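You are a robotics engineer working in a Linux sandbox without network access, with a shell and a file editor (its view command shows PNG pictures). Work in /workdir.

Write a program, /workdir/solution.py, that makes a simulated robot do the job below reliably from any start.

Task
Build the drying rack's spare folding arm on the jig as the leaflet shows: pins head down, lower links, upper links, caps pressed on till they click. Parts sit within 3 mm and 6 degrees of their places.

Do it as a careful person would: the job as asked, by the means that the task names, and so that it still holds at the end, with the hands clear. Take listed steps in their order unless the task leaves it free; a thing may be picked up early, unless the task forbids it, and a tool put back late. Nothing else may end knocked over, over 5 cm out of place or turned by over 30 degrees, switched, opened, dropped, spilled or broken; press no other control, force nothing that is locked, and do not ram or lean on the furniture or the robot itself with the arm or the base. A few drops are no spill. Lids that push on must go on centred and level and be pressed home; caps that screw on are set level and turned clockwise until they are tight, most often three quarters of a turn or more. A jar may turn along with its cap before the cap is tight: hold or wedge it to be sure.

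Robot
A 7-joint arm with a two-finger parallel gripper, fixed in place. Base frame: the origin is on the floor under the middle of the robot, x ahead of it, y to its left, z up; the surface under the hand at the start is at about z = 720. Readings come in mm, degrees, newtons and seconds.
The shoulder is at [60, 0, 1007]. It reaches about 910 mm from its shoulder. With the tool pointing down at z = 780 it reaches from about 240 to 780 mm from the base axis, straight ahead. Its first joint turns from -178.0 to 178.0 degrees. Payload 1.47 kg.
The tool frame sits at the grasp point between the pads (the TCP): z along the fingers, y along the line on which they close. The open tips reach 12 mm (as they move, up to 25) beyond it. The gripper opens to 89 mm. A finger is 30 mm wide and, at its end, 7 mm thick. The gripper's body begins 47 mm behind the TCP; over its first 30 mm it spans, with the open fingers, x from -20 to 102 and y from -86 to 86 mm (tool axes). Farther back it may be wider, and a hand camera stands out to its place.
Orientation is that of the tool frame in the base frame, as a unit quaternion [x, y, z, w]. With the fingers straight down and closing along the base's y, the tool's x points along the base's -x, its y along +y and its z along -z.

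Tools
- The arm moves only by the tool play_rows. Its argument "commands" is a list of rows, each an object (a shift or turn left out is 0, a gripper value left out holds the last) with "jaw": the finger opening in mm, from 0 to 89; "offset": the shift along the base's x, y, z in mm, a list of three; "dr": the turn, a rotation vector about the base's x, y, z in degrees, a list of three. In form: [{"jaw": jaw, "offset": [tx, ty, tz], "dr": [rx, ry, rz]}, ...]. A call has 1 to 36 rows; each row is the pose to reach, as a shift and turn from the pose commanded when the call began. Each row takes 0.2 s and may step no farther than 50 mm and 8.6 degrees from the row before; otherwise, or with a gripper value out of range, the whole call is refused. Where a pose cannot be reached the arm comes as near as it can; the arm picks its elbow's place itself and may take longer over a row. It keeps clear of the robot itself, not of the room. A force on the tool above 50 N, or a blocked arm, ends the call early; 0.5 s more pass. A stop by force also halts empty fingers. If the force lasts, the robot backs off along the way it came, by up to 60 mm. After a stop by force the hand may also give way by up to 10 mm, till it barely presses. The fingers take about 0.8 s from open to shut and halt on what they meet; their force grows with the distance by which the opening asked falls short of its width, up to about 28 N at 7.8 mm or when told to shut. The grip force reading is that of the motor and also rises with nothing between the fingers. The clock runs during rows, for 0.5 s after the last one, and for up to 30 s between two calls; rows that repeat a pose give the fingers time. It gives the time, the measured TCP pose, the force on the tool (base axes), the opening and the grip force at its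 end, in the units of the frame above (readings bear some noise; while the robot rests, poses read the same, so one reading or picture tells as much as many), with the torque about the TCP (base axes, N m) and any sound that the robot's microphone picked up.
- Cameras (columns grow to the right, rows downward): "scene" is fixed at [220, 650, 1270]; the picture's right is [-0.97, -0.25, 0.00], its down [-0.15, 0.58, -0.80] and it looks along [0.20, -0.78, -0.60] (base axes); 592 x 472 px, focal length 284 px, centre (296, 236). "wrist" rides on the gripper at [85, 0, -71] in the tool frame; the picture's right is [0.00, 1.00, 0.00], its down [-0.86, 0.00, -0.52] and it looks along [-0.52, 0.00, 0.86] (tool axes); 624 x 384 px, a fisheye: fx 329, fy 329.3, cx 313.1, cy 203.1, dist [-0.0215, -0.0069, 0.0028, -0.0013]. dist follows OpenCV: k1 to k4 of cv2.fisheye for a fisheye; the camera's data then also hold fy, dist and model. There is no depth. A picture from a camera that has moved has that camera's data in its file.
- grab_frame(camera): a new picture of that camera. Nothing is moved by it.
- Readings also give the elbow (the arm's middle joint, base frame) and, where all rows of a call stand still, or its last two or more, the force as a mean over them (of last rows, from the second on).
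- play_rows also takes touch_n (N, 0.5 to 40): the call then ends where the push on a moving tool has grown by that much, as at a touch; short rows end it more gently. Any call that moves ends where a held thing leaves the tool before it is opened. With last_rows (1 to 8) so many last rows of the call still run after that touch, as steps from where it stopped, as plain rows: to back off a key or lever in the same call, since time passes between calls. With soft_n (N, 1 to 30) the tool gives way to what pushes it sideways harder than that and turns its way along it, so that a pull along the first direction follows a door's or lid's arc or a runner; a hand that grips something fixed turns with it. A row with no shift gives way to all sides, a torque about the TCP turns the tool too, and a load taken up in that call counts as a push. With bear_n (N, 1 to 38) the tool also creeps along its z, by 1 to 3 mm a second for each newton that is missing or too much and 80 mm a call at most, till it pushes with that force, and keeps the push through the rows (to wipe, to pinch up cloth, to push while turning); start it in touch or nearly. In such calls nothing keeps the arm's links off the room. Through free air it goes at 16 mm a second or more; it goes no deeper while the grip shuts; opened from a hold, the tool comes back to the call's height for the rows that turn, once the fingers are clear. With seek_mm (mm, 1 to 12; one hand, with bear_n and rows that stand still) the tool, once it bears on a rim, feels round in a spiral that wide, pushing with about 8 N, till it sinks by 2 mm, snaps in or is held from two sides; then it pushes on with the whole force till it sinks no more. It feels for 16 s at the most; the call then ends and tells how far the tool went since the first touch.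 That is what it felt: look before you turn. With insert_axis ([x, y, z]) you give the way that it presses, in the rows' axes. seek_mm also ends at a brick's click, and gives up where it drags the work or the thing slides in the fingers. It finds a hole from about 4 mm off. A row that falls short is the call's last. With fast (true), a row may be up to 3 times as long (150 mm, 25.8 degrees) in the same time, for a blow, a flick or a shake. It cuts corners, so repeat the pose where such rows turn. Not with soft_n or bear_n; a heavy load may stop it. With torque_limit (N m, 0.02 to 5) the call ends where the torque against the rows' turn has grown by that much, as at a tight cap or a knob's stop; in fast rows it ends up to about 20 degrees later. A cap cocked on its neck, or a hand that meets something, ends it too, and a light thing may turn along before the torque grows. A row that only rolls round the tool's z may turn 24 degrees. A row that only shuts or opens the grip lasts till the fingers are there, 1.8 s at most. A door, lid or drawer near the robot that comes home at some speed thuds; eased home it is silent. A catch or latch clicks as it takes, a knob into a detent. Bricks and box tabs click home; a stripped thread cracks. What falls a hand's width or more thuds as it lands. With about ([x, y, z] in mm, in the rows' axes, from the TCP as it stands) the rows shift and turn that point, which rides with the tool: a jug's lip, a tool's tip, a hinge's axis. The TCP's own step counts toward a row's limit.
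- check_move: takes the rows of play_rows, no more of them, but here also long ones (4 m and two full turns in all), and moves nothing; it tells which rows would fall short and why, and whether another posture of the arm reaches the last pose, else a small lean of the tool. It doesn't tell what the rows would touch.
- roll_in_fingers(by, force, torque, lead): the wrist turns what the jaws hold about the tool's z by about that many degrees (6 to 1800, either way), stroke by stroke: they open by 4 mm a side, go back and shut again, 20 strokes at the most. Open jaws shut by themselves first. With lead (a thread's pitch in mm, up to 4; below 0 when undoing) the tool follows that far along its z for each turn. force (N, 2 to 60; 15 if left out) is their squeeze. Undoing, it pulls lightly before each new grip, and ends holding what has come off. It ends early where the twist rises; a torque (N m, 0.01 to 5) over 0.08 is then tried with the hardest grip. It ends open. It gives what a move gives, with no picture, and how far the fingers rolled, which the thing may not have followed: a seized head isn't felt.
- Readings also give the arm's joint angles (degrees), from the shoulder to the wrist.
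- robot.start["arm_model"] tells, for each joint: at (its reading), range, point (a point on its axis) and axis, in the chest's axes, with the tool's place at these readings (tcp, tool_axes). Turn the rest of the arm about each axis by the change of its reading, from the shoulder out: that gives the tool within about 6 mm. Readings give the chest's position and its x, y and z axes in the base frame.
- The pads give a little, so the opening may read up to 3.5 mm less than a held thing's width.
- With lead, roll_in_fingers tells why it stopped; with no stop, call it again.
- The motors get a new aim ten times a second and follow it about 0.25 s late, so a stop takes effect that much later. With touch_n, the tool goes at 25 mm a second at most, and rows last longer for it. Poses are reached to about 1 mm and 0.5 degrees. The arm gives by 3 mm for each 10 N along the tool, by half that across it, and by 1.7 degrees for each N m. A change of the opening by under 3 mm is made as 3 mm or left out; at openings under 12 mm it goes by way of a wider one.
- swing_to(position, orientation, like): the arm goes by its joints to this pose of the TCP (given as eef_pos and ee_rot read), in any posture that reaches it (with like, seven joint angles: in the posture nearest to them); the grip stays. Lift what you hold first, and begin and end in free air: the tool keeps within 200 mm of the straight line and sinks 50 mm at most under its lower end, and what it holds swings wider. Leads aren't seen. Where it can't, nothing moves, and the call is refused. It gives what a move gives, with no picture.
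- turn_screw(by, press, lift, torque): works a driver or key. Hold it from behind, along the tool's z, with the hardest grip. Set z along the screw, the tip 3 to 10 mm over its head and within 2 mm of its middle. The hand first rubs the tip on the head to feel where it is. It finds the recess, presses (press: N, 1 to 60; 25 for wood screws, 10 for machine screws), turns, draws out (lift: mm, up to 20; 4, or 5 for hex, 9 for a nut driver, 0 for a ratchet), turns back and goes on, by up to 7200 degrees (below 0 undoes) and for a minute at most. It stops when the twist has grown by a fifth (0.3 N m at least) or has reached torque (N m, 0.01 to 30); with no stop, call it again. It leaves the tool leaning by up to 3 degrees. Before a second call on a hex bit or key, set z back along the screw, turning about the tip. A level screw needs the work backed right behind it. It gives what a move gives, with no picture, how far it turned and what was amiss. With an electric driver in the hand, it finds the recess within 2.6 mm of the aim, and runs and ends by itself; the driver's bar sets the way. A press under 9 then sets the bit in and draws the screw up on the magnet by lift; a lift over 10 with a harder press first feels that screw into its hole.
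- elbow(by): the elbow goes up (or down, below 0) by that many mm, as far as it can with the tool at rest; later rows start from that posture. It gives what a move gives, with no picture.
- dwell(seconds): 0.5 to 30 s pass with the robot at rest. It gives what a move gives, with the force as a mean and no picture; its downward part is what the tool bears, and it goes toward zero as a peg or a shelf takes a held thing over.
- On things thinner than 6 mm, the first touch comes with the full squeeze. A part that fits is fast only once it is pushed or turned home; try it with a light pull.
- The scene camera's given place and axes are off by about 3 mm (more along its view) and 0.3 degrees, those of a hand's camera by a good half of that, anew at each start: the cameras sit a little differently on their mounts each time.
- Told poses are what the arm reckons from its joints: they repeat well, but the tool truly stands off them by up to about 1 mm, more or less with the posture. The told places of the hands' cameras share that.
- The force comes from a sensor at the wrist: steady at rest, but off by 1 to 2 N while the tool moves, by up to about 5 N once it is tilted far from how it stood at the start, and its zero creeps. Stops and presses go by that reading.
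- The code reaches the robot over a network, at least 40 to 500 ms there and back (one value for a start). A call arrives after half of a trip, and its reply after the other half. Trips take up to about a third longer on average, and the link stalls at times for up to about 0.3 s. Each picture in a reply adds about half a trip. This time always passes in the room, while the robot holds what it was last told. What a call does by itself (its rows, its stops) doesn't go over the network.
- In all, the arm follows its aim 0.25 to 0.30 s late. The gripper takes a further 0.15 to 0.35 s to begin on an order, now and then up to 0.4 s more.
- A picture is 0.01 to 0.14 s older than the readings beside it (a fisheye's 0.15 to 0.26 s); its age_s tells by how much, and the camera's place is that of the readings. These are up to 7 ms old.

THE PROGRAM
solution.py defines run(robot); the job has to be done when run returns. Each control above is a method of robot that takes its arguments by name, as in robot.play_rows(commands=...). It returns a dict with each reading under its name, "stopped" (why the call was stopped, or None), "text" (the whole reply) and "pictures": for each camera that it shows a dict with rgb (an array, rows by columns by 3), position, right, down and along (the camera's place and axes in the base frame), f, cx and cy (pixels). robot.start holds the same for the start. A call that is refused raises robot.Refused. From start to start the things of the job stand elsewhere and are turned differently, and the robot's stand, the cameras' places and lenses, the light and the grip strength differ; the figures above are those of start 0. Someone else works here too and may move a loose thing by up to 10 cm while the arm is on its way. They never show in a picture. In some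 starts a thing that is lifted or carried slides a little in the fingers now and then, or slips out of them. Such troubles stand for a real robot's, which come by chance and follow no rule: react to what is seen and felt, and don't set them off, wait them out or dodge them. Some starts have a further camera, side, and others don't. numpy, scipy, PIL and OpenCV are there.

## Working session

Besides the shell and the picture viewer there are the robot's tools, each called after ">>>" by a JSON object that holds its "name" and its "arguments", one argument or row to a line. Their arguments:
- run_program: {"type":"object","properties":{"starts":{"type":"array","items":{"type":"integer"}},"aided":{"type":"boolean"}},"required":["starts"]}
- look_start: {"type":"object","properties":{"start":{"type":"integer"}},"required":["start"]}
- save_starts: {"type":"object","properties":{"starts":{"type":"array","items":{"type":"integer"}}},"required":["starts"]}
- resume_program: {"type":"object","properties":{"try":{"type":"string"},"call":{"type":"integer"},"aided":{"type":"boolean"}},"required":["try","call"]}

Start 0 reads:
time_s: 0.0
eef_pos: [404.5, -224.3, 1027.3]
ee_rot: [-0.001, 1.0, 0.0, 0.0]
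ft_force: [0.0, 0.0, 0.0]
ft_torque: [0.0, 0.0, 0.0]
grip_width: 88.8
grasp_force: 0.1
joint angles: [-42.2, -13.1, 8.3, 120.6, 1.9, 72.4, 145.2]
elbow: [53.0, 16.0, 1304.3]
chest position: [-0.1, -0.1, 1007.0]
chest axes: [[1.0, 0.0, 0.0], [0.0, 1.0, 0.0], [0.0, 0.0, 1.0]]
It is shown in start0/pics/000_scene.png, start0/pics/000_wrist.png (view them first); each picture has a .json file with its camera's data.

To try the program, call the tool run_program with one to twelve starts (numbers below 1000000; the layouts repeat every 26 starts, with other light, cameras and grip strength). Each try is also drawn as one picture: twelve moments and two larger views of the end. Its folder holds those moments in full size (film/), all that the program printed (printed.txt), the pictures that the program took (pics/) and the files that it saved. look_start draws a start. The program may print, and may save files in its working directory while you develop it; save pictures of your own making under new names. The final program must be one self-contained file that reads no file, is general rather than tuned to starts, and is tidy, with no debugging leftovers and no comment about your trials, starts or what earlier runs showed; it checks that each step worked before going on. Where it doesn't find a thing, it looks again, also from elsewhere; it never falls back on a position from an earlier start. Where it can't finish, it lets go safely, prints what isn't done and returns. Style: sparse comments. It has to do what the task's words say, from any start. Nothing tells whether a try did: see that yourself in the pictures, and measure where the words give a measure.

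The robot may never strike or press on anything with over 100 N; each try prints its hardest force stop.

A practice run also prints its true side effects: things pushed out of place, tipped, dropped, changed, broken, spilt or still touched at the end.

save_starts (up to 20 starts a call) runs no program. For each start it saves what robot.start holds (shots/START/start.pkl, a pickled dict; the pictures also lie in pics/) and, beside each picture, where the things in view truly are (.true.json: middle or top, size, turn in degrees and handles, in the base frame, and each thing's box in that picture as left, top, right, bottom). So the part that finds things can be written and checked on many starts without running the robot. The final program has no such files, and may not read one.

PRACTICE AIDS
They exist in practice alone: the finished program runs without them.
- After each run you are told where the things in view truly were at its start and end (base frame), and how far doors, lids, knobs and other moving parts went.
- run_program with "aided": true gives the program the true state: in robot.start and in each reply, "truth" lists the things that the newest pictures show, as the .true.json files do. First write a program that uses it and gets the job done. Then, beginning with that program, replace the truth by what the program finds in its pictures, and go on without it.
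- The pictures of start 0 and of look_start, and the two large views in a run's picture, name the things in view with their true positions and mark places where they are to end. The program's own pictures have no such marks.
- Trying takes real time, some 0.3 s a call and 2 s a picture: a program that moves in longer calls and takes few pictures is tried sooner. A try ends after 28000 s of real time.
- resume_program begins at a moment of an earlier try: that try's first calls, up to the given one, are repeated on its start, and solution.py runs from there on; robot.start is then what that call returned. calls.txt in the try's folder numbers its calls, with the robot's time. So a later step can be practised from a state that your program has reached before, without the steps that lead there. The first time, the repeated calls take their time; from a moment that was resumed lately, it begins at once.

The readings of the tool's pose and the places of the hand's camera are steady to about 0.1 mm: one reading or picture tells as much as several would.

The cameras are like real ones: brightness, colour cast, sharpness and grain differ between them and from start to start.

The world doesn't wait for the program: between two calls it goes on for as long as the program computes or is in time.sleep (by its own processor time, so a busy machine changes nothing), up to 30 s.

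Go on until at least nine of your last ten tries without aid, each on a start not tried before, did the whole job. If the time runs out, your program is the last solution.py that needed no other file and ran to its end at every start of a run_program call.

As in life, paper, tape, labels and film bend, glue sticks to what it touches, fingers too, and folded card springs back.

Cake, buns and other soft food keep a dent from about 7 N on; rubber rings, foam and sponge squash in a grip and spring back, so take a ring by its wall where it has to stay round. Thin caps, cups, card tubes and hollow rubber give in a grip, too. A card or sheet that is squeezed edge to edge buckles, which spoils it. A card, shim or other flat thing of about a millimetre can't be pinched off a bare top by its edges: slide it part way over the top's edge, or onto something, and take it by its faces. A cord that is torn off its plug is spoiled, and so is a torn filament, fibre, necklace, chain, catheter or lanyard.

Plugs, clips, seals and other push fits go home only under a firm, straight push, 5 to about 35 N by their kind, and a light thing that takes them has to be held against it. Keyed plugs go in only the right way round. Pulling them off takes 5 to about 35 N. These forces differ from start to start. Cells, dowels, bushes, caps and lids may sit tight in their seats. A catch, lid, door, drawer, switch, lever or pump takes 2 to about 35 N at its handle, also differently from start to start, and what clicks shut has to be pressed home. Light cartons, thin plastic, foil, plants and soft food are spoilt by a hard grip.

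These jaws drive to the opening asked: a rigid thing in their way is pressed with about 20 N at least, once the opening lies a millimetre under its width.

```bash
cd /workdir && ls -laR . | head -50 && cat start0/pics/*.json && nproc && python3 --version
```

```text
.:
total 16
drwxr-xr-x  4 agent agent 4096 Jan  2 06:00 .
drwxr-xr-x 22 root  root  4096 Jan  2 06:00 ..
drwxr-xr-x  2 agent agent 4096 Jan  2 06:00 pics
drwxr-xr-x  3 agent agent 4096 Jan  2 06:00 start0

./pics:
total 8
drwxr-xr-x 2 agent agent 4096 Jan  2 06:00 .
drwxr-xr-x 4 agent agent 4096 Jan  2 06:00 ..

./start0:
total 12
drwxr-xr-x 3 agent agent 4096 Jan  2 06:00 .
drwxr-xr-x 4 agent agent 4096 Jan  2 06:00 ..
drwxr-xr-x 2 agent agent 4096 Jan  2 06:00 pics

./start0/pics:
total 724
drwxr-xr-x 2 agent agent   4096 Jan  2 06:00 .
drwxr-xr-x 3 agent agent   4096 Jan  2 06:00 ..
-rw-r--r-- 1 agent agent    197 Jan  1  1970 000_scene.json
-rw-r--r-- 1 agent agent 369069 Jan  1  1970 000_scene.png
-rw-r--r-- 1 agent agent    271 Jan  1  1970 000_wrist.json
-rw-r--r-- 1 agent agent 351230 Jan  1  1970 000_wrist.png
{"position": [220.0, 650.0, 1270.0], "right": [-0.9694, -0.2453, 0.0], "down": [-0.1463, 0.5782, -0.8027], "along": [0.1969, -0.7782, -0.5964], "f": 284.0, "cx": 296.0, "cy": 236.0, "age_s": 0.041}{"position": [319.8, -223.7, 1097.4], "right": [-0.0006, 1.0, -0.0026], "down": [0.856, 0.0019, 0.5168], "along": [0.5168, -0.0019, -0.856], "f": 329.0, "cx": 313.1, "cy": 203.1, "fy": 329.3, "dist": [-0.0215, -0.0069, 0.0028, -0.0013], "model": "fisheye", "age_s": 0.21}2
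Python 3.13.15
```

View /workdir/start0/pics/000_scene.png

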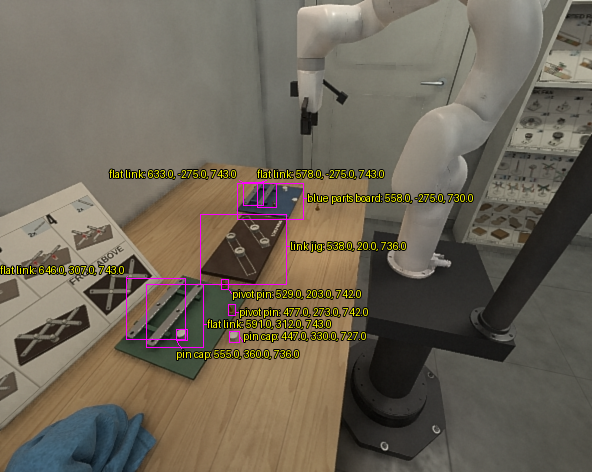

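View /workdir/start0/pics/000_wrist.png

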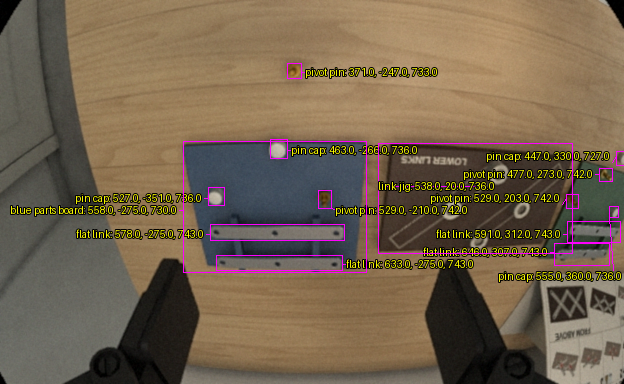

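>>> {"name": "save_starts", "arguments": {
  "starts": [0,1,2,3,4,5,6,7,8,9,10,11,12]
}}

```text
shots/0: start.pkl, pics/000_scene.true.json, pics/000_wrist.true.json
shots/1: start.pkl, pics/000_scene.true.json, pics/000_wrist.true.json
shots/2: start.pkl, pics/000_scene.true.json, pics/000_wrist.true.json, pics/000_side.true.json
shots/3: start.pkl, pics/000_scene.true.json, pics/000_wrist.true.json
shots/4: start.pkl, pics/000_scene.true.json, pics/000_wrist.true.json
shots/5: start.pkl, pics/000_scene.true.json, pics/000_wrist.true.json
shots/6: start.pkl, pics/000_scene.true.json, pics/000_wrist.true.json, pics/000_side.true.json
shots/7: start.pkl, pics/000_scene.true.json, pics/000_wrist.true.json
shots/8: start.pkl, pics/000_scene.true.json, pics/000_wrist.true.json, pics/000_side.true.json
shots/9: start.pkl, pics/000_scene.true.json, pics/000_wrist.true.json
shots/10: start.pkl, pics/000_scene.true.json, pics/000_wrist.true.json, pics/000_side.true.json
shots/11: start.pkl, pics/000_scene.true.json, pics/000_wrist.true.json
shots/12: start.pkl, pics/000_scene.true.json, pics/000_wrist.true.json
```

>>> {"name": "look_start", "arguments": {
  "start": 1
}}

```text
time_s: 0.0
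eef_pos: [482.8, -227.9, 991.6]
ee_rot: [0.0, 1.0, 0.0, 0.0]
ft_force: [0.0, 0.0, 0.0]
ft_torque: [0.0, 0.0, 0.0]
grip_width: 88.8
grasp_force: 0.1
joint angles: [-27.0, 1.2, -1.3, 111.5, 0.0, 67.3, 151.7]
elbow: [112.0, -28.1, 1298.9]
chest position: [0.1, -0.0, 1006.9]
chest axes: [[1.0, 0.0, 0.0], [0.0, 1.0, 0.0], [0.0, 0.0, 1.0]]
pictures: runs/002_start1/pics/000_scene.png, runs/002_start1/pics/000_wrist.png
```

```bash
cd /workdir && ls -R shots/0 runs; cat shots/0/pics/000_scene.true.json; echo; cat shots/0/pics/000_wrist.true.json; python3 -c "
import pickle
d=pickle.load(open('shots/0/start.pkl','rb'))
for k,v in d.items():
    if k=='pictures':
        for c,p in v.items(): print(c,{a:(b if a!='rgb' else b.shape) for a,b in p.items()})
    else: print(k,v)
"
```

```text
runs:
002_start1

runs/002_start1:
pics

runs/002_start1/pics:
000_scene.json
000_scene.png
000_wrist.json
000_wrist.png

shots/0:
pics
start.pkl

shots/0/pics:
000_scene.json
000_scene.png
000_scene.true.json
000_wrist.json
000_wrist.png
000_wrist.true.json
{"time_s": 0.0, "things": [{"name": "pivot pin", "centre": [477.0, 273.0, 742.0], "size": [16.0, 16.0, 26.0], "yaw": 90.0, "tilt": 0, "foot_top_z": [729.0, 755.0], "box": [228, 304, 235, 315]}, {"name": "pivot pin", "centre": [529.0, 203.0, 742.0], "size": [16.0, 16.0, 26.0], "yaw": 11.0, "tilt": 0, "foot_top_z": [729.0, 755.0], "box": [221, 279, 228, 289]}, {"name": "pivot pin", "centre": [371.0, -247.0, 733.0], "size": [16.0, 16.0, 26.0], "yaw": 127.0, "tilt": 0, "foot_top_z": [720.0, 746.0]}, {"name": "pivot pin", "centre": [529.0, -210.0, 742.0], "size": [16.0, 16.0, 26.0], "yaw": 78.0, "tilt": 0, "foot_top_z": [729.0, 755.0]}, {"name": "flat link", "centre": [591.0, 312.0, 743.0], "size": [182.0, 20.0, 5.0], "yaw": -95.0, "tilt": 0, "foot_top_z":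 [741.0, 746.0], "box": [146, 284, 203, 347]}, {"name": "flat link", "centre": [578.0, -275.0, 743.0], "size": [182.0, 20.0, 5.0], "yaw": -90.0, "tilt": 0, "foot_top_z": [741.0, 746.0], "box": [257, 183, 276, 207]}, {"name": "flat link", "centre": [646.0, 307.0, 743.0], "size": [182.0, 20.0, 5.0], "yaw": -95.0, "tilt": 0, "foot_top_z": [741.0, 746.0], "box": [126, 278, 185, 339]}, {"name": "flat link", "centre": [633.0, -275.0, 743.0], "size": [182.0, 20.0, 5.0], "yaw": -90.0, "tilt": 0, "foot_top_z": [741.0, 746.0], "box": [243, 182, 263, 205]}, {"name": "pin cap", "centre": [447.0, 330.0, 727.0], "size": [19.0, 19.0, 14.0], "yaw": -22.0, "tilt": 0, "foot_top_z": [720.0, 734.0], "box": [229, 331, 239, 342]}, {"name": "pin cap", "centre": [555.0, 360.0, 736.0], "size": [19.0, 19.0, 14.0], "yaw": 127.0, "tilt": 0, "foot_top_z": [729.0, 743.0], "box": [176, 329, 187, 340]}, {"name": "pin cap", "centre": [527.0, -351.0, 736.0], "size": [19.0, 19.0, 14.0], "yaw": -136.0, "tilt": 0, "foot_top_z": [729.0, 743.0]}, {"name": "pin cap", "centre": [463.0, -266.0, 736.0], "size": [19.0, 19.0, 14.0], "yaw": 15.0, "tilt": 0, "foot_top_z": [729.0, 743.0]}, {"name": "blue parts board", "centre": [558.0, -275.0, 730.0], "size": [230.0, 200.0, 21.0], "yaw": -90.0, "tilt": 0, "foot_top_z": [720.0, 741.0], "box": [237, 183, 303, 219]}, {"name": "link jig", "centre": [538.0, 20.0, 736.0], "size": [300.0, 160.0, 32.0], "yaw": -90.0, "tilt": 0, "foot_top_z": [720.0, 752.0], "box": [200, 214, 286, 284]}]}
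{"time_s": 0.0, "things": [{"name": "pivot pin", "centre": [477.0, 273.0, 742.0], "size": [16.0, 16.0, 26.0], "yaw": 90.0, "tilt": 0, "foot_top_z": [729.0, 755.0], "box": [599, 168, 612, 181]}, {"name": "pivot pin", "centre": [529.0, 203.0, 742.0], "size": [16.0, 16.0, 26.0], "yaw": 11.0, "tilt": 0, "foot_top_z": [729.0, 755.0], "box": [566, 194, 578, 208]}, {"name": "pivot pin", "centre": [371.0, -247.0, 733.0], "size": [16.0, 16.0, 26.0], "yaw": 127.0, "tilt": 0, "foot_top_z": [720.0, 746.0], "box": [287, 63, 301, 78]}, {"name": "pivot pin", "centre": [529.0, -210.0, 742.0], "size": [16.0, 16.0, 26.0], "yaw": 78.0, "tilt": 0, "foot_top_z": [729.0, 755.0], "box": [318, 190, 331, 208]}, {"name": "flat link", "centre": [591.0, 312.0, 743.0], "size": [182.0, 20.0, 5.0], "yaw": -95.0, "tilt": 0, "foot_top_z": [741.0, 746.0], "box": [567, 221, 620, 242]}, {"name": "flat link", "centre": [578.0, -275.0, 743.0], "size": [182.0, 20.0, 5.0], "yaw": -90.0, "tilt": 0, "foot_top_z": [741.0, 746.0], "box": [210, 224, 344, 240]}, {"name": "flat link", "centre": [646.0, 307.0, 743.0], "size": [182.0, 20.0, 5.0], "yaw": -95.0, "tilt": 0, "foot_top_z": [741.0, 746.0], "box": [554, 243, 609, 265]}, {"name": "flat link", "centre": [633.0, -275.0, 743.0], "size": [182.0, 20.0, 5.0], "yaw": -90.0, "tilt": 0, "foot_top_z": [741.0, 746.0], "box": [216, 255, 342, 270]}, {"name": "pin cap", "centre": [447.0, 330.0, 727.0], "size": [19.0, 19.0, 14.0], "yaw": -22.0, "tilt": 0, "foot_top_z": [720.0, 734.0], "box": [616, 151, 627, 165]}, {"name": "pin cap", "centre": [555.0, 360.0, 736.0], "size": [19.0, 19.0, 14.0], "yaw": 127.0, "tilt": 0, "foot_top_z": [729.0, 743.0], "box": [609, 206, 618, 217]}, {"name": "pin cap", "centre": [527.0, -351.0, 736.0], "size": [19.0, 19.0, 14.0], "yaw": -136.0, "tilt":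 0, "foot_top_z": [729.0, 743.0], "box": [208, 187, 224, 205]}, {"name": "pin cap", "centre": [463.0, -266.0, 736.0], "size": [19.0, 19.0, 14.0], "yaw": 15.0, "tilt": 0, "foot_top_z": [729.0, 743.0], "box": [270, 139, 287, 158]}, {"name": "blue parts board", "centre": [558.0, -275.0, 730.0], "size": [230.0, 200.0, 21.0], "yaw": -90.0, "tilt": 0, "foot_top_z": [720.0, 741.0], "box": [183, 141, 366, 272]}, {"name": "link jig", "centre": [538.0, 20.0, 736.0], "size": [300.0, 160.0, 32.0], "yaw": -90.0, "tilt": 0, "foot_top_z": [720.0, 752.0], "box": [378, 143, 572, 253]}]}stopped None
text time_s: 0.0
eef_pos: [404.5, -224.3, 1027.3]
ee_rot: [-0.001, 1.0, 0.0, 0.0]
ft_force: [0.0, 0.0, 0.0]
ft_torque: [0.0, 0.0, 0.0]
grip_width: 88.8
grasp_force: 0.1
joint angles: [-42.2, -13.1, 8.3, 120.6, 1.9, 72.4, 145.2]
elbow: [53.0, 16.0, 1304.3]
chest position: [-0.1, -0.1, 1007.0]
chest axes: [[1.0, 0.0, 0.0], [0.0, 1.0, 0.0], [0.0, 0.0, 1.0]]
time_s 0.0
eef_pos [404.5, -224.3, 1027.3]
ee_rot [-0.001, 1.0, 0.0, 0.0]
ft_force [0.0, 0.0, 0.0]
ft_torque [0.0, 0.0, 0.0]
grip_width 88.8
grasp_force 0.1
joint angles [-42.2, -13.1, 8.3, 120.6, 1.9, 72.4, 145.2]
elbow [53.0, 16.0, 1304.3]
chest position [-0.1, -0.1, 1007.0]
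chest axes [[1.0, 0.0, 0.0], [0.0, 1.0, 0.0], [0.0, 0.0, 1.0]]
scene {'position': array([ 220.,  650., 1270.]), 'right': array([-0.9694, -0.2453,  0.    ]), 'down': array([-0.1463,  0.5782, -0.8027]), 'along': array([ 0.1969, -0.7782, -0.5964]), 'f': 284.0, 'cx': 296.0, 'cy': 236.0, 'age_s': 0.041, 'rgb': (472, 592, 3)}
wrist {'position': array([ 319.8, -223.7, 1097.4]), 'right': array([-6.0e-04,  1.0e+00, -2.6e-03]), 'down': array([0.856 , 0.0019, 0.5168]), 'along': array([ 0.5168, -0.0019, -0.856 ]), 'f': 329.0, 'cx': 313.1, 'cy': 203.1, 'fy': 329.3, 'dist': array([-0.0215, -0.0069,  0.0028, -0.0013]), 'model': 'fisheye', 'age_s': 0.21, 'rgb': (384, 624, 3)}
arm_model {'at': [-42.2, -13.12, 8.26, 120.64, 1.95, 72.36, 145.18], 'range': [[-175.0, 175.0], [-116.0, 118.0], [-175.0, 175.0], [-3.0, 181.0], [-175.0, 175.0], [-95.0, 178.0], [-175.0, 175.0]], 'point': [[60.0, 0.0, 0.0], [60.0, 0.0, 0.0], [10.7, 44.7, 285.4], [53.3, 16.3, 297.1], [342.2, -181.0, 267.1], [342.2, -181.0, 267.1], [404.7, -224.3, 170.1]], 'axis': [[0.0, 0.0, 1.0], [0.6718, 0.7408, 0.0], [-0.1681, 0.1525, 0.9739], [0.5612, 0.827, -0.0326], [0.783, -0.5432, -0.3032], [0.57, 0.8217, -0.0002], [-0.0002, -0.0001, -1.0]], 'slides': [False, False, False, False, False, False, False], 'tcp': [404.6, -224.3, 20.3], 'tool_axes': [[-1.0, -0.0011, 0.0002], [-0.0011, 1.0, -0.0001], [-0.0002, -0.0001, -1.0]]}
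```

View /workdir/runs/002_start1/pics/000_scene.png

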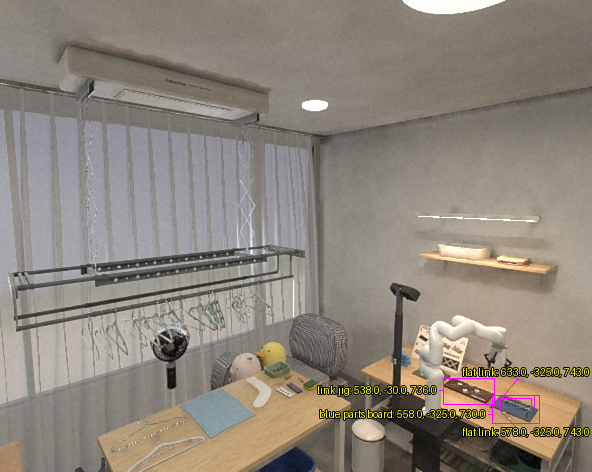

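View /workdir/runs/002_start1/pics/000_wrist.png

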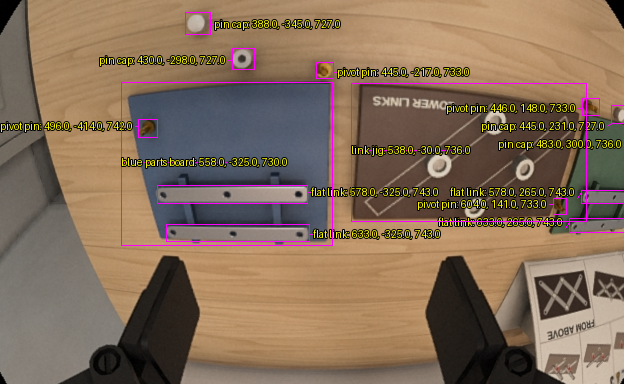

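>>> {"name": "save_starts", "arguments": {
  "starts": [13,14,15,16,17,18,19,20,21,22,23,24,25]
}}

```text
shots/13: start.pkl, pics/000_scene.true.json, pics/000_wrist.true.json
shots/14: start.pkl, pics/000_scene.true.json, pics/000_wrist.true.json
shots/15: start.pkl, pics/000_scene.true.json, pics/000_wrist.true.json
shots/16: start.pkl, pics/000_scene.true.json, pics/000_wrist.true.json
shots/17: start.pkl, pics/000_scene.true.json, pics/000_wrist.true.json, pics/000_side.true.json
shots/18: start.pkl, pics/000_scene.true.json, pics/000_wrist.true.json
shots/19: start.pkl, pics/000_scene.true.json, pics/000_wrist.true.json, pics/000_side.true.json
shots/20: start.pkl, pics/000_scene.true.json, pics/000_wrist.true.json
shots/21: start.pkl, pics/000_scene.true.json, pics/000_wrist.true.json
shots/22: start.pkl, pics/000_scene.true.json, pics/000_wrist.true.json, pics/000_side.true.json
shots/23: start.pkl, pics/000_scene.true.json, pics/000_wrist.true.json
shots/24: start.pkl, pics/000_scene.true.json, pics/000_wrist.true.json
shots/25: start.pkl, pics/000_scene.true.json, pics/000_wrist.true.json, pics/000_side.true.json
```

```bash
cd /workdir && cat > /tmp/dump.py <<'E'
import json,glob,pickle,sys
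for s in range(26):
    try: d=pickle.load(open(f'shots/{s}/start.pkl','rb'))
    except Exception as e: continue
    seen={}
    for f in sorted(glob.glob(f'shots/{s}/pics/*.true.json')):
        for t in json.load(open(f))['things']:
            seen[(t['name'],tuple(t['centre']))]=t
    print('==',s,d['eef_pos'],d['ee_rot'],{c:[round(x) for x in p['position']] for c,p in d['pictures'].items()})
    for k in sorted(seen):
        t=seen[k]; print('   ',t['name'],t['centre'],t['size'],t['yaw'],t['tilt'],t['foot_top_z'],{a:b for a,b in t.items() if a not in('name','centre','size','yaw','tilt','foot_top_z','box')} or '')
E
python3 /tmp/dump.py | head -220
```

```text
== 0 [404.5, -224.3, 1027.3] [-0.001, 1.0, 0.0, 0.0] {'scene': [220, 650, 1270], 'wrist': [320, -224, 1097]}
    blue parts board [558.0, -275.0, 730.0] [230.0, 200.0, 21.0] -90.0 0 [720.0, 741.0] 
    flat link [578.0, -275.0, 743.0] [182.0, 20.0, 5.0] -90.0 0 [741.0, 746.0] 
    flat link [591.0, 312.0, 743.0] [182.0, 20.0, 5.0] -95.0 0 [741.0, 746.0] 
    flat link [633.0, -275.0, 743.0] [182.0, 20.0, 5.0] -90.0 0 [741.0, 746.0] 
    flat link [646.0, 307.0, 743.0] [182.0, 20.0, 5.0] -95.0 0 [741.0, 746.0] 
    link jig [538.0, 20.0, 736.0] [300.0, 160.0, 32.0] -90.0 0 [720.0, 752.0] 
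    pin cap [447.0, 330.0, 727.0] [19.0, 19.0, 14.0] -22.0 0 [720.0, 734.0] 
    pin cap [463.0, -266.0, 736.0] [19.0, 19.0, 14.0] 15.0 0 [729.0, 743.0] 
    pin cap [527.0, -351.0, 736.0] [19.0, 19.0, 14.0] -136.0 0 [729.0, 743.0] 
    pin cap [555.0, 360.0, 736.0] [19.0, 19.0, 14.0] 127.0 0 [729.0, 743.0] 
    pivot pin [371.0, -247.0, 733.0] [16.0, 16.0, 26.0] 127.0 0 [720.0, 746.0] 
    pivot pin [477.0, 273.0, 742.0] [16.0, 16.0, 26.0] 90.0 0 [729.0, 755.0] 
    pivot pin [529.0, -210.0, 742.0] [16.0, 16.0, 26.0] 78.0 0 [729.0, 755.0] 
    pivot pin [529.0, 203.0, 742.0] [16.0, 16.0, 26.0] 11.0 0 [729.0, 755.0] 
== 1 [482.8, -227.9, 991.6] [0.0, 1.0, 0.0, 0.0] {'scene': [-2006, -996, 2122], 'wrist': [398, -227, 1062]}
    blue parts board [558.0, -325.0, 730.0] [230.0, 200.0, 21.0] -90.0 0 [720.0, 741.0] 
    flat link [578.0, -325.0, 743.0] [182.0, 20.0, 5.0] -90.0 0 [741.0, 746.0] 
    flat link [578.0, 265.0, 743.0] [182.0, 20.0, 5.0] -90.0 0 [741.0, 746.0] 
    flat link [633.0, -325.0, 743.0] [182.0, 20.0, 5.0] -90.0 0 [741.0, 746.0] 
    flat link [633.0, 265.0, 743.0] [182.0, 20.0, 5.0] -90.0 0 [741.0, 746.0] 
    link jig [538.0, -30.0, 736.0] [300.0, 160.0, 32.0] -90.0 0 [720.0, 752.0] 
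    pin cap [388.0, -345.0, 727.0] [19.0, 19.0, 14.0] 167.0 0 [720.0, 734.0] 
    pin cap [430.0, -298.0, 727.0] [19.0, 19.0, 14.0] -164.0 180 [720.0, 734.0] 
    pin cap [445.0, 231.0, 727.0] [19.0, 19.0, 14.0] 127.0 0 [720.0, 734.0] 
    pin cap [483.0, 300.0, 736.0] [19.0, 19.0, 14.0] -5.0 0 [729.0, 743.0] 
    pivot pin [445.0, -217.0, 733.0] [16.0, 16.0, 26.0] -7.0 0 [720.0, 746.0] 
    pivot pin [446.0, 148.0, 733.0] [16.0, 16.0, 26.0] -174.0 0 [720.0, 746.0] 
    pivot pin [496.0, -414.0, 742.0] [16.0, 16.0, 26.0] 20.0 0 [729.0, 755.0] 
    pivot pin [604.0, 141.0, 733.0] [16.0, 16.0, 26.0] -179.0 0 [720.0, 746.0] 
== 2 [405.8, 347.2, 1045.8] [0.0, 1.0, 0.0, 0.0] {'scene': [50, -650, 1270], 'wrist': [321, 348, 1116], 'side': [-1874, -1152, 2152]}Traceback (most recent call last):
  File "/tmp/dump.py", line 11, in <module>
    t=seen[k]; print('   ',t['name'],t['centre'],t['size'],t['yaw'],t['tilt'],t['foot_top_z'],{a:b for a,b in t.items() if a not in('name','centre','size','yaw','tilt','foot_top_z','box')} or '')
                                                 ~^^^^^^^^
KeyError: 'size'
```

```bash
cd /workdir && cat > /tmp/dump.py <<'E'
import json,glob,pickle,sys
for s in range(26):
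    try: d=pickle.load(open(f'shots/{s}/start.pkl','rb'))
    except Exception as e: continue
    seen={}
    for f in sorted(glob.glob(f'shots/{s}/pics/*.true.json')):
        for t in json.load(open(f))['things']:
            if 'centre' not in t: print('??',t); continue
            seen[(t['name'],tuple(t['centre']))]=t
    print('==',s,d['eef_pos'],{c:[round(x) for x in p['position']] for c,p in d['pictures'].items() if c!='wrist'})
    line={}
    for k in sorted(seen):
        t=seen[k]
        ex={a:b for a,b in t.items() if a not in('name','centre','size','yaw','tilt','foot_top_z','box')}
        line.setdefault(t['name'],[]).append('%d,%d,%d'%tuple(t['centre'])+(' y%d'%t['yaw'] if 'yaw' in t and ('pin' not in t['name'] or t.get('tilt')not in(0,180)) else '')+(' T%s'%t.get('tilt') if t.get('tilt') else '')+(str(ex) if ex else ''))
    for k,v in line.items(): print('  ',k,' | '.join(v))
E
python3 /tmp/dump.py
```

```text
== 0 [404.5, -224.3, 1027.3] {'scene': [220, 650, 1270]}
   blue parts board 558,-275,730 y-90
   flat link 578,-275,743 y-90 | 591,312,743 y-95 | 633,-275,743 y-90 | 646,307,743 y-95
   link jig 538,20,736 y-90
   pin cap 447,330,727 | 463,-266,736 | 527,-351,736 | 555,360,736
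   pivot pin 371,-247,733 | 477,273,742 | 529,-210,742 | 529,203,742
== 1 [482.8, -227.9, 991.6] {'scene': [-2006, -996, 2122]}
   blue parts board 558,-325,730 y-90
   flat link 578,-325,743 y-90 | 578,265,743 y-90 | 633,-325,743 y-90 | 633,265,743 y-90
   link jig 538,-30,736 y-90
   pin cap 388,-345,727 | 430,-298,727 T180 | 445,231,727 | 483,300,736
   pivot pin 445,-217,733 | 446,148,733 | 496,-414,742 | 604,141,733
== 2 [405.8, 347.2, 1045.8] {'scene': [50, -650, 1270], 'side': [-1874, -1152, 2152]}
   blue t-shirt 589,513,752{'corners': [[633.0, 612.0, 722.0], [489.0, 442.0, 723.0], [538.0, 412.0, 724.0], [706.0, 560.0, 728.0]], 'top_z': 831.0, 'own_corners': [[593.0, 434.0, 721.0], [585.0, 506.0, 721.0], [687.0, 562.0, 721.0], [512.0, 458.0, 721.0]], 'lies_open': 0.2, 'neck': [611.0, 597.0, 725.0]}
   flat link 572,-382,743 y-91 | 581,222,743 y-89 | 627,-383,743 y-91 | 636,222,743 y-89
   green parts board 561,221,730 y-89
   pin cap 412,-367,727 | 437,151,727 T180 | 489,-424,736 | 658,86,727
   pivot pin 465,-389,742 | 537,128,742 | 542,219,742 | 684,-381,726 y-90 T103
== 3 [441.8, -137.9, 1002.6] {'scene': [400, 650, 1270]}
   blue parts board 558,-275,730 y-90
   flat link 578,-275,743 y-90 | 600,324,743 y-100 | 633,-275,743 y-90 | 655,314,743 y-100
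   link jig 538,20,736 y-90
   pin cap 446,-260,727 | 450,366,727 | 524,249,736 | 532,-256,736
   pivot pin 307,-248,733 | 446,243,733 | 538,-402,733 | 556,437,742
== 4 [457.4, -71.2, 995.0] {'scene': [50, -500, 1270]}
   blue parts board 558,-275,730 y-90
   flat link 578,-275,743 y-90 | 578,315,743 y-90 | 633,-275,743 y-90 | 633,315,743 y-90
   link jig 538,20,736 y-90
   pin cap 380,-324,727 | 390,-237,727 | 444,414,727 | 656,166,727 T180
   pivot pin 460,322,742 | 528,462,726 y0 T103 | 544,-242,742 | 672,-316,733
== 5 [222.1, 320.6, 1029.3] {'scene': [400, -500, 1270]}
   flat link 628,-329,743 y-90 | 628,265,743 y-90 | 683,-329,743 y-90 | 683,265,743 y-90
   pin cap 419,-330,727 | 515,-318,736 | 518,245,736 | 521,348,736
   pivot pin 495,170,733 | 557,292,742 | 566,-402,742 | 653,-217,742
== 6 [306.1, 373.4, 1019.5] {'scene': [50, -650, 1430], 'side': [804, -1311, 2240]}
   blue t-shirt 639,513,752{'corners': [[683.0, 612.0, 722.0], [539.0, 442.0, 723.0], [588.0, 412.0, 724.0], [756.0, 560.0, 728.0]], 'top_z': 831.0, 'own_corners': [[643.0, 434.0, 721.0], [635.0, 506.0, 721.0], [737.0, 562.0, 721.0], [562.0, 458.0, 721.0]], 'lies_open': 0.2, 'neck': [661.0, 597.0, 725.0]}
   flat link 628,-375,743 y-90 | 628,215,743 y-90 | 683,-375,743 y-90 | 683,215,743 y-90
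   pin cap 404,-408,727 | 495,-377,727 | 578,257,736 | 587,343,727
   pivot pin 509,227,742 | 547,297,742 | 589,-518,726 y-15 T102 | 623,-252,733
== 7 [443.2, 133.0, 1008.3] {'scene': [50, -650, 1430]}
   flat link 578,-325,743 y-90 | 593,257,743 y-88 | 633,-325,743 y-90 | 648,259,743 y-88
   green parts board 573,256,730 y-88
   link jig 538,-30,736 y-90
   pin cap 445,-347,727 | 475,248,736 | 519,-297,736 | 536,165,736
   pivot pin 373,-356,733 | 445,366,733 | 447,-239,733 | 513,401,726 y3 T103
== 8 [285.1, 354.8, 984.9] {'scene': [50, -650, 1270], 'side': [-1925, -973, 2189]}
   flat link 578,-225,743 y-90 | 578,365,743 y-90 | 633,-225,743 y-90 | 633,365,743 y-90
   green parts board 558,365,730 y-90
   pin cap 446,393,727 | 462,-204,736 | 485,410,736 | 494,-266,736
   pivot pin 436,343,726 y88 T103 | 476,-363,726 y18 T102 | 524,-350,733 | 548,493,733
== 9 [326.5, 151.3, 1034.5] {'scene': [50, -500, 1270]}
   flat link 572,329,743 y-84 | 578,-275,743 y-90 | 627,335,743 y-84 | 633,-275,743 y-90
   green parts board 552,327,730 y-84
   link jig 538,20,736 y-90
   pin cap 470,-418,727 T180 | 476,218,736 | 503,-303,736 | 534,251,736
   pivot pin 444,-285,733 | 466,253,742 | 667,192,733 | 672,-325,733
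== 10 [184.5, 307.1, 965.8] {'scene': [400, -500, 1270], 'side': [-1898, -867, 2279]}
   flat link 618,365,743 y-91 | 628,-225,743 y-90 | 673,365,743 y-91 | 683,-225,743 y-90
   pin cap 542,-192,736 | 567,358,736 | 587,-337,736 | 723,262,727
   pivot pin 475,335,726 y42 T103 | 583,-210,742 | 665,233,726 y-47 T103 | 738,-212,726 y-94 T103
== 11 [400.9, 174.0, 993.6] {'scene': [50, -500, 1270]}
   flat link 569,-346,743 y-88 | 578,265,743 y-90 | 624,-344,743 y-88 | 633,265,743 y-90
   green parts board 558,265,730 y-90
   link jig 538,-30,736 y-90
   pin cap 461,224,736 | 491,-412,736 | 534,-399,736 | 673,250,727
   pivot pin 334,-330,733 | 446,276,733 | 667,195,733 | 668,-203,733
== 12 [447.5, -119.3, 1017.4] {'scene': [220, 650, 1270]}
   blue parts board 559,-287,730 y-96
   flat link 579,-289,743 y-96 | 603,322,743 y-97 | 633,-294,743 y-96 | 658,316,743 y-97
   link jig 538,20,736 y-90
   pin cap 384,-297,727 | 445,357,727 | 478,-381,736 | 481,302,736
   pivot pin 416,-234,733 | 476,239,742 | 534,328,742 | 638,-150,726 y126 T103
== 13 [330.2, 320.9, 1031.7] {'scene': [50, -500, 1270]}
   flat link 578,-275,743 y-90 | 602,315,743 y-95 | 633,-275,743 y-90 | 657,311,743 y-95
   green parts board 583,317,730 y-95
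   pin cap 409,-359,727 | 505,221,736 | 519,-349,736 | 520,477,727 T180
   pivot pin 458,281,726 y89 T103 | 511,-290,742 | 541,-171,742 | 558,246,742
== 14 [434.3, 125.6, 1061.3] {'scene': [52, 648, 1268]}
   flat link 578,-275,743 y-90 | 583,305,743 y-89 | 633,-275,743 y-90 | 638,305,743 y-89
   green parts board 563,305,730 y-89
   link jig 538,20,736 y-90
   pin cap 365,-317,727 | 408,-238,727 | 523,449,727 T180 | 621,444,727
   pivot pin 365,-267,733 | 482,413,742 | 505,212,742 | 671,-275,733
== 15 [391.9, 11.0, 1053.8] {'scene': [220, -650, 1270]}
   flat link 570,-399,743 y-86 | 578,215,743 y-90 | 625,-395,743 y-86 | 633,215,743 y-90
   green parts board 558,215,730 y-90
   link jig 538,-80,736 y-90
   pin cap 452,344,727 | 453,-404,736 | 527,-381,736 | 570,89,729 y173 T86
   pivot pin 450,191,733 | 497,-439,742 | 610,-254,733 | 640,78,726 y-18 T102
== 16 [385.1, 90.8, 1066.5] {'scene': [50, 650, 1270]}
   flat link 610,-337,743 y-88 | 627,294,743 y-85 | 665,-335,743 y-88 | 682,300,743 y-85
   link jig 588,-30,736 y-90
   pin cap 517,393,736 | 541,-367,736 | 571,-307,736 | 589,168,729 y0 T88
   pivot pin 503,-429,742 | 521,249,742 | 569,-230,742 | 585,394,742
== 17 [326.9, -221.1, 970.2] {'scene': [220, 650, 1270], 'side': [-1703, -1138, 2240]}
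   blue parts board 605,-316,730 y-93
   flat link 625,-317,743 y-93 | 628,265,743 y-90 | 680,-319,743 y-93 | 683,265,743 y-90
   link jig 588,-30,736 y-90
   pin cap 494,199,727 | 586,-371,736 | 636,408,727 T180
   pivot pin 394,-309,733 | 524,-232,742 | 569,284,742 | 721,139,733
== 18 [446.3, 292.8, 1035.7] {'scene': [220, -650, 1270]}
   flat link 628,-275,743 y-90 | 644,342,743 y-92 | 683,-275,743 y-90 | 699,340,743 y-92
   green parts board 624,342,730 y-92
   link jig 588,20,736 y-90
   pin cap 413,-242,727 | 482,-240,727 | 496,345,727 | 529,200,727 T180
   pivot pin 561,-269,742 | 607,304,742 | 611,-142,733 y167 T56 | 703,165,733
== 19 [357.8, 138.8, 1021.9] {'scene': [220, -650, 1270], 'side': [-1815, -1067, 2307]}
   flat link 628,-325,743 y-90 | 628,265,743 y-90 | 683,-325,743 y-90 | 683,265,743 y-90
   green parts board 608,265,730 y-90
   link jig 588,-30,736 y-90
   pin cap 404,-290,727 | 456,310,729 y-98 T86 | 471,-301,727 | 522,392,727
   pivot pin 518,211,742 | 565,-236,742 | 566,-434,742 | 588,260,742
== 20 [395.1, 60.6, 1060.0] {'scene': [50, 650, 1270]}
   flat link 621,-268,743 y-89 | 628,315,743 y-90 | 676,-268,743 y-89 | 683,315,743 y-90
   link jig 588,20,736 y-90
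   pin cap 413,-300,727 | 487,-350,729 y-78 T90 | 510,282,736 | 581,444,727
   pivot pin 493,344,733 | 528,-396,733 | 570,-170,742 | 585,255,742
== 21 [459.9, -55.0, 1049.5] {'scene': [50, 650, 1430]}
   blue parts board 608,-325,730 y-90
   flat link 628,-325,743 y-90 | 628,265,743 y-90 | 683,-325,743 y-90 | 683,265,743 y-90
   link jig 588,-30,736 y-90
   pin cap 452,-323,727 | 454,-394,727 | 518,392,727 | 726,232,729 y-105 T86
   pivot pin 528,-244,742 | 574,-317,742 | 636,135,726 y-133 T103 | 642,402,726 y4 T103
== 22 [267.9, 301.5, 1067.2] {'scene': [50, -500, 1270], 'side': [-1794, -1170, 2110]}
   flat link 628,-375,743 y-90 | 628,215,743 y-90 | 683,-375,743 y-90 | 683,215,743 y-90
   pin cap 519,-443,736 | 550,222,736 | 564,-409,736
   pivot pin 371,-356,733 | 477,205,726 y140 T103 | 557,-245,726 y-166 T102 | 587,256,742
== 23 [451.4, -103.1, 977.6] {'scene': [220, 500, 1270]}
   blue parts board 558,-268,730 y-94
   flat link 578,-270,743 y-94 | 578,315,743 y-90 | 633,-274,743 y-94 | 633,315,743 y-90
   link jig 538,20,736 y-90
   pin cap 399,-300,727 | 470,444,727 | 493,369,736 | 530,-332,736
   pivot pin 465,-262,742 | 483,218,742 | 566,-412,726 y159 T102 | 649,178,726 y-17 T102
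== 24 [422.1, 7.0, 1068.0] {'scene': [-1923, -1084, 2154]}
   flat link 578,-275,743 y-90 | 578,315,743 y-90 | 633,-275,743 y-90 | 633,315,743 y-90
   link jig 538,20,736 y-90
   pin cap 440,-387,727 | 464,-245,736 | 484,283,736 | 542,299,736
   pivot pin 445,205,733 | 475,439,733 | 505,-260,742 | 689,-361,726 y41 T103
== 25 [485.6, -222.2, 996.9] {'scene': [50, -650, 1270], 'side': [855, -1155, 2153]}
   blue parts board 558,-275,730 y-90
   flat link 578,-275,743 y-90 | 582,332,743 y-81 | 633,-275,743 y-90 | 637,340,743 y-81
   link jig 538,20,736 y-90
   pin cap 366,-270,727 | 451,419,736 | 483,260,736 | 501,-404,729 y-148 T86
   pivot pin 429,-148,726 y-155 T103 | 475,-242,742 | 548,319,742 | 556,214,742
```

```bash
cd /workdir && mkdir -p v && python3 -c "
import pickle,cv2,numpy as np
ims=[]
for s in [2,5,8,10,13,18]:
    d=pickle.load(open(f'shots/{s}/start.pkl','rb'))
    ims.append(d['pictures']['wrist']['rgb'][:,:,::-1])
cv2.imwrite('v/a.png',np.vstack([np.hstack(ims[i:i+2]) for i in range(0,6,2)]))
"
```

```text
(no output)
```

View /workdir/v/a.png

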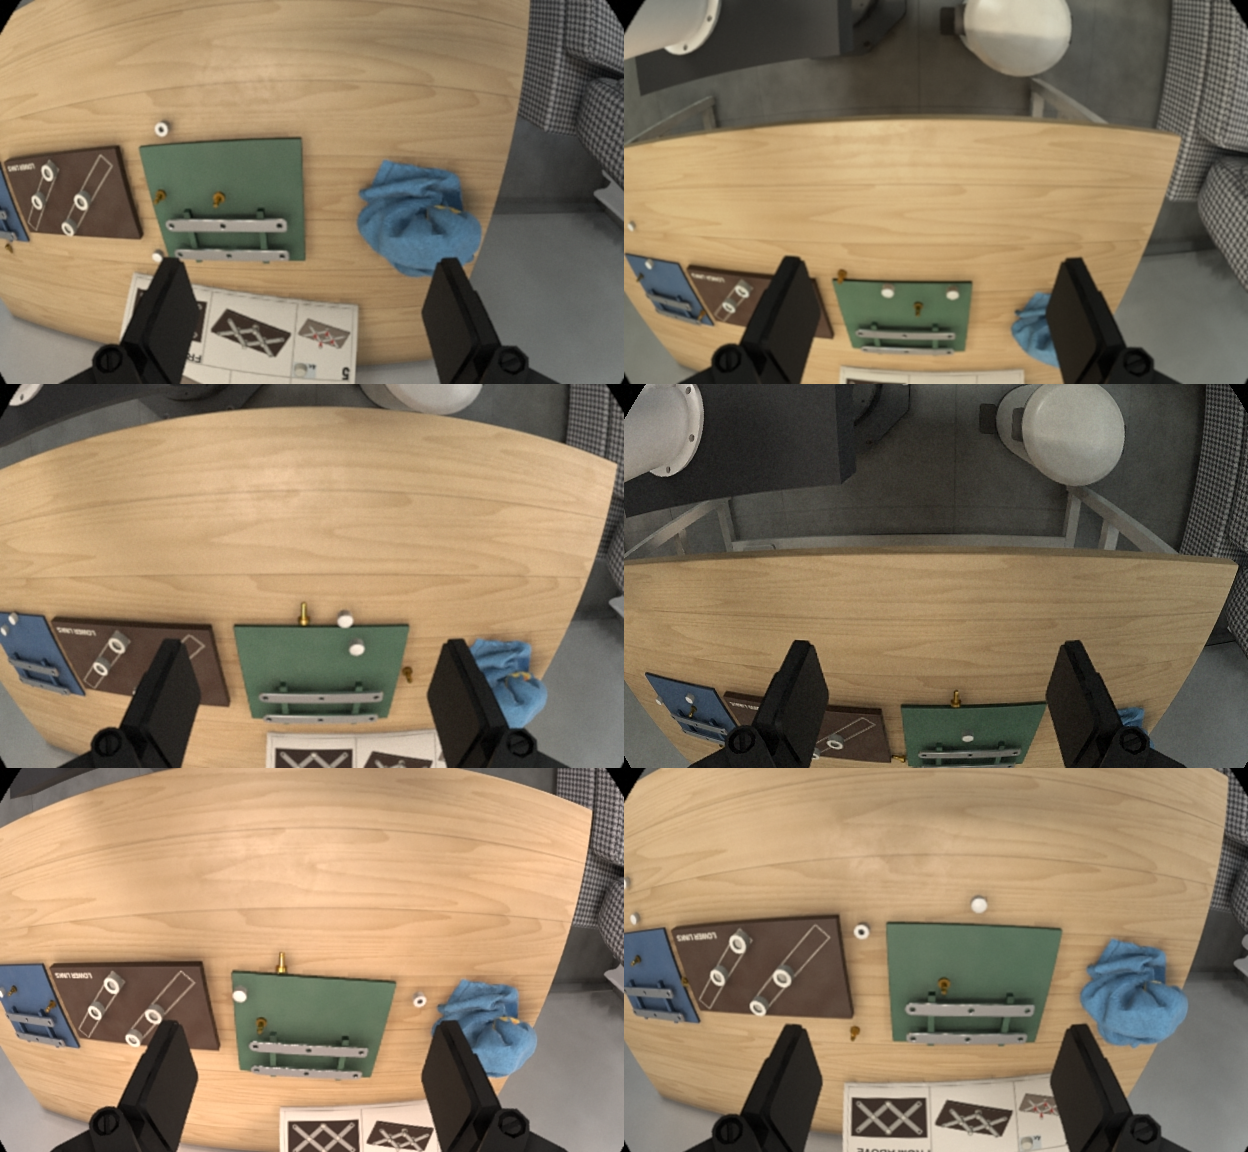

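```bash
cd /workdir && cat > solution.py <<'E'
import numpy as np, pickle
from scipy.spatial.transform import Rotation as Rot
DOWN=np.diag([-1.,1,-1])
def rz(a): return Rot.from_euler('z',a,degrees=True).as_matrix()
def ry(a): return Rot.from_euler('y',a,degrees=True).as_matrix()
def run(robot):
    st={'p':np.array(robot.start['eef_pos'],float),'R':Rot.from_quat(robot.start['ee_rot']).as_matrix()}
    def go(p,R,jaw=89):
        d=np.array(p)-st['p']; rv=Rot.from_matrix(R@st['R'].T).as_rotvec(degrees=True)
        n=int(max(1,np.ceil(np.linalg.norm(d)/40),np.ceil(np.linalg.norm(rv)/8)))
        rows=[{'jaw':jaw,'offset':list(d*(i+1)/n),'dr':list(rv*(i+1)/n)} for i in range(n)]
        r=robot.play_rows(commands=rows+[rows[-1]]*2)
        st['p']=np.array(p,float);st['R']=R
        print(p,r['text'],list(r.get('pictures',{})),list(r))
        return r
    def look():
        r=robot.grab_frame(camera='wrist'); print(r['text']); return r
    go([520,20,900],DOWN);look()
    go([540,20,820],DOWN);look()
    go([540,20,790],DOWN);look()
    go([540,20,950],DOWN)
    go([600,320,950],ry(-40)@DOWN);look()
    go([650,260,920],ry(-40)@DOWN);look()
    go([650,400,920],ry(-40)@DOWN);look()
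    go([560,315,900],DOWN);look()
    go([590,315,790],DOWN);look()
    go([460,322,790],DOWN);look()
    go([460,322,790],DOWN,0);look()
    go([528,462,790],DOWN);look()
    go([528,462,900],DOWN)
    go([656,166,900],DOWN)
    go([656,166,770],DOWN);look()
    go([656,166,900],DOWN)
E
```

```text
(no output)
```

>>> {"name": "run_program", "arguments": {
  "starts": [4],
  "aided": true
}}

```text
start 4: the program ran to its end; ended at 30 s after 28 calls; force stops 0; side effects: none; picture: runs/004_start4/film.png
truly, at the start (base frame, mm): pivot pin middle [460.0, 322.0, 742.0], turned -51.0 degrees; pivot pin middle [528.0, 462.0, 726.0], turned 0.0 degrees; pivot pin middle [544.0, -242.0, 742.0], turned -149.0 degrees; pivot pin middle [672.0, -316.0, 733.0], turned 59.0 degrees; flat link middle [578.0, 315.0, 743.0], turned -90.0 degrees; flat link middle [578.0, -275.0, 743.0], turned -90.0 degrees; flat link middle [633.0, 315.0, 743.0], turned -90.0 degrees; flat link middle [633.0, -275.0, 743.0], turned -90.0 degrees; pin cap middle [656.0, 166.0, 727.0], turned -24.0 degrees; pin cap middle [444.0, 414.0, 727.0], turned 24.0 degrees; pin cap middle [380.0, -324.0, 727.0], turned 38.0 degrees; pin cap middle [390.0, -237.0, 727.0], turned 69.0 degrees; link jig middle [538.0, 20.0, 736.0], turned -90.0 degrees; blue parts board middle [558.0, -275.0, 730.0], turned -90.0 degrees
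truly, at the end (base frame, mm): pivot pin middle [460.0, 322.0, 742.0], turned -51.0 degrees; pivot pin middle [528.0, 462.0, 726.0], turned 0.0 degrees; pivot pin middle [544.0, -242.0, 742.0], turned -149.0 degrees; pivot pin middle [672.0, -316.0, 733.0], turned 59.0 degrees; flat link middle [578.0, 315.0, 743.0], turned -90.0 degrees; flat link middle [578.0, -275.0, 743.0], turned -90.0 degrees; flat link middle [633.0, 315.0, 743.0], turned -90.0 degrees; flat link middle [633.0, -275.0, 743.0], turned -90.0 degrees; pin cap middle [656.0, 166.0, 727.0], turned -24.0 degrees; pin cap middle [444.0, 414.0, 727.0], turned 24.0 degrees; pin cap middle [380.0, -324.0, 727.0], turned 38.0 degrees; pin cap middle [390.0, -237.0, 727.0], turned 69.0 degrees; link jig middle [538.0, 20.0, 736.0], turned -90.0 degrees; green parts board middle [558.0, 315.0, 730.0], turned -90.0 degrees; blue parts board middle [558.0, -275.0, 730.0], turned -90.0 degrees; folding arm leaflet middle [826.0, 432.0, 853.0], turned -87.0 degrees
-350.0]
chest position: [0.1, 0.1, 1007.1]
chest axes: [[1.0, 0.0, 0.0], [0.0, 1.0, 0.0], [0.0, 0.0, 1.0]] [] ['stopped', 'text', 'time_s', 'eef_pos', 'ee_rot', 'ft_force', 'mean force', 'ft_torque', 'grip_width', 'grasp_force', 'joint angles', 'elbow', "joints allow a turn about the tool's z of", 'chest position', 'chest axes', 'truth', 'pictures']
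[656, 166, 900] time_s: 26.4
eef_pos: [624.5, 46.4, 899.8]
ee_rot: [-0.002, 1.0, 0.001, -0.001]
ft_force: [0.1, 0.1, 0.0]
mean force: [0.33, -0.28, 0.25]
ft_torque: [0.0, 0.01, -0.01]
grip_width: 88.8
grasp_force: 0.0
joint angles: [-122.3, -88.4, 70.9, 93.4, 87.2, 109.1, 143.3]
elbow: [258.1, 221.0, 1032.1]
joints allow a turn about the tool's z of: [30.0, -320.0]
chest position: [0.1, 0.1, 1007.1]
chest axes: [[1.0, -0.0001, 0.0], [0.0001, 1.0, 0.0], [0.0, 0.0, 1.0]] [] ['stopped', 'text', 'time_s', 'eef_pos', 'ee_rot', 'ft_force', 'mean force', 'ft_torque', 'grip_width', 'grasp_force', 'joint angles', 'elbow', "joints allow a turn about the tool's z of", 'chest position', 'chest axes', 'truth', 'pictures']
[656, 166, 770] time_s: 28.2
eef_pos: [624.5, 45.9, 770.0]
ee_rot: [-0.002, 1.0, 0.001, -0.001]
ft_force: [0.1, 0.0, 0.4]
mean force: [0.19, 0.06, 0.02]
ft_torque: [0.0, 0.02, 0.01]
grip_width: 88.8
grasp_force: 0.0
joint angles: [-118.6, -98.5, 81.8, 99.0, 97.2, 99.5, 143.4]
elbow: [245.0, 230.1, 971.2]
joints allow a turn about the tool's z of: [30.0, -320.0]
chest position: [0.1, 0.1, 1007.1]
chest axes: [[1.0, 0.0, 0.0], [0.0, 1.0, 0.0], [0.0, 0.0, 1.0]] [] ['stopped', 'text', 'time_s', 'eef_pos', 'ee_rot', 'ft_force', 'mean force', 'ft_torque', 'grip_width', 'grasp_force', 'joint angles', 'elbow', "joints allow a turn about the tool's z of", 'chest position', 'chest axes', 'truth', 'pictures']
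taken
[656, 166, 900] time_s: 30.1
eef_pos: [624.7, 46.1, 900.2]
ee_rot: [-0.002, 1.0, 0.001, -0.001]
ft_force: [0.3, 0.1, 0.1]
mean force: [-0.01, -0.11, 0.51]
ft_torque: [-0.01, 0.05, -0.01]
grip_width: 88.8
grasp_force: 0.0
joint angles: [-122.5, -88.6, 70.7, 93.3, 87.4, 109.3, 143.3]
elbow: [259.0, 220.1, 1030.9]
joints allow a turn about the tool's z of: [30.0, -320.0]
chest position: [0.1, 0.1, 1007.1]
chest axes: [[1.0, 0.0, 0.0], [0.0, 1.0, 0.0], [0.0, 0.0, 1.0]] [] ['stopped', 'text', 'time_s', 'eef_pos', 'ee_rot', 'ft_force', 'mean force', 'ft_torque', 'grip_width', 'grasp_force', 'joint angles', 'elbow', "joints allow a turn about the tool's z of", 'chest position', 'chest axes', 'truth', 'pictures']
```

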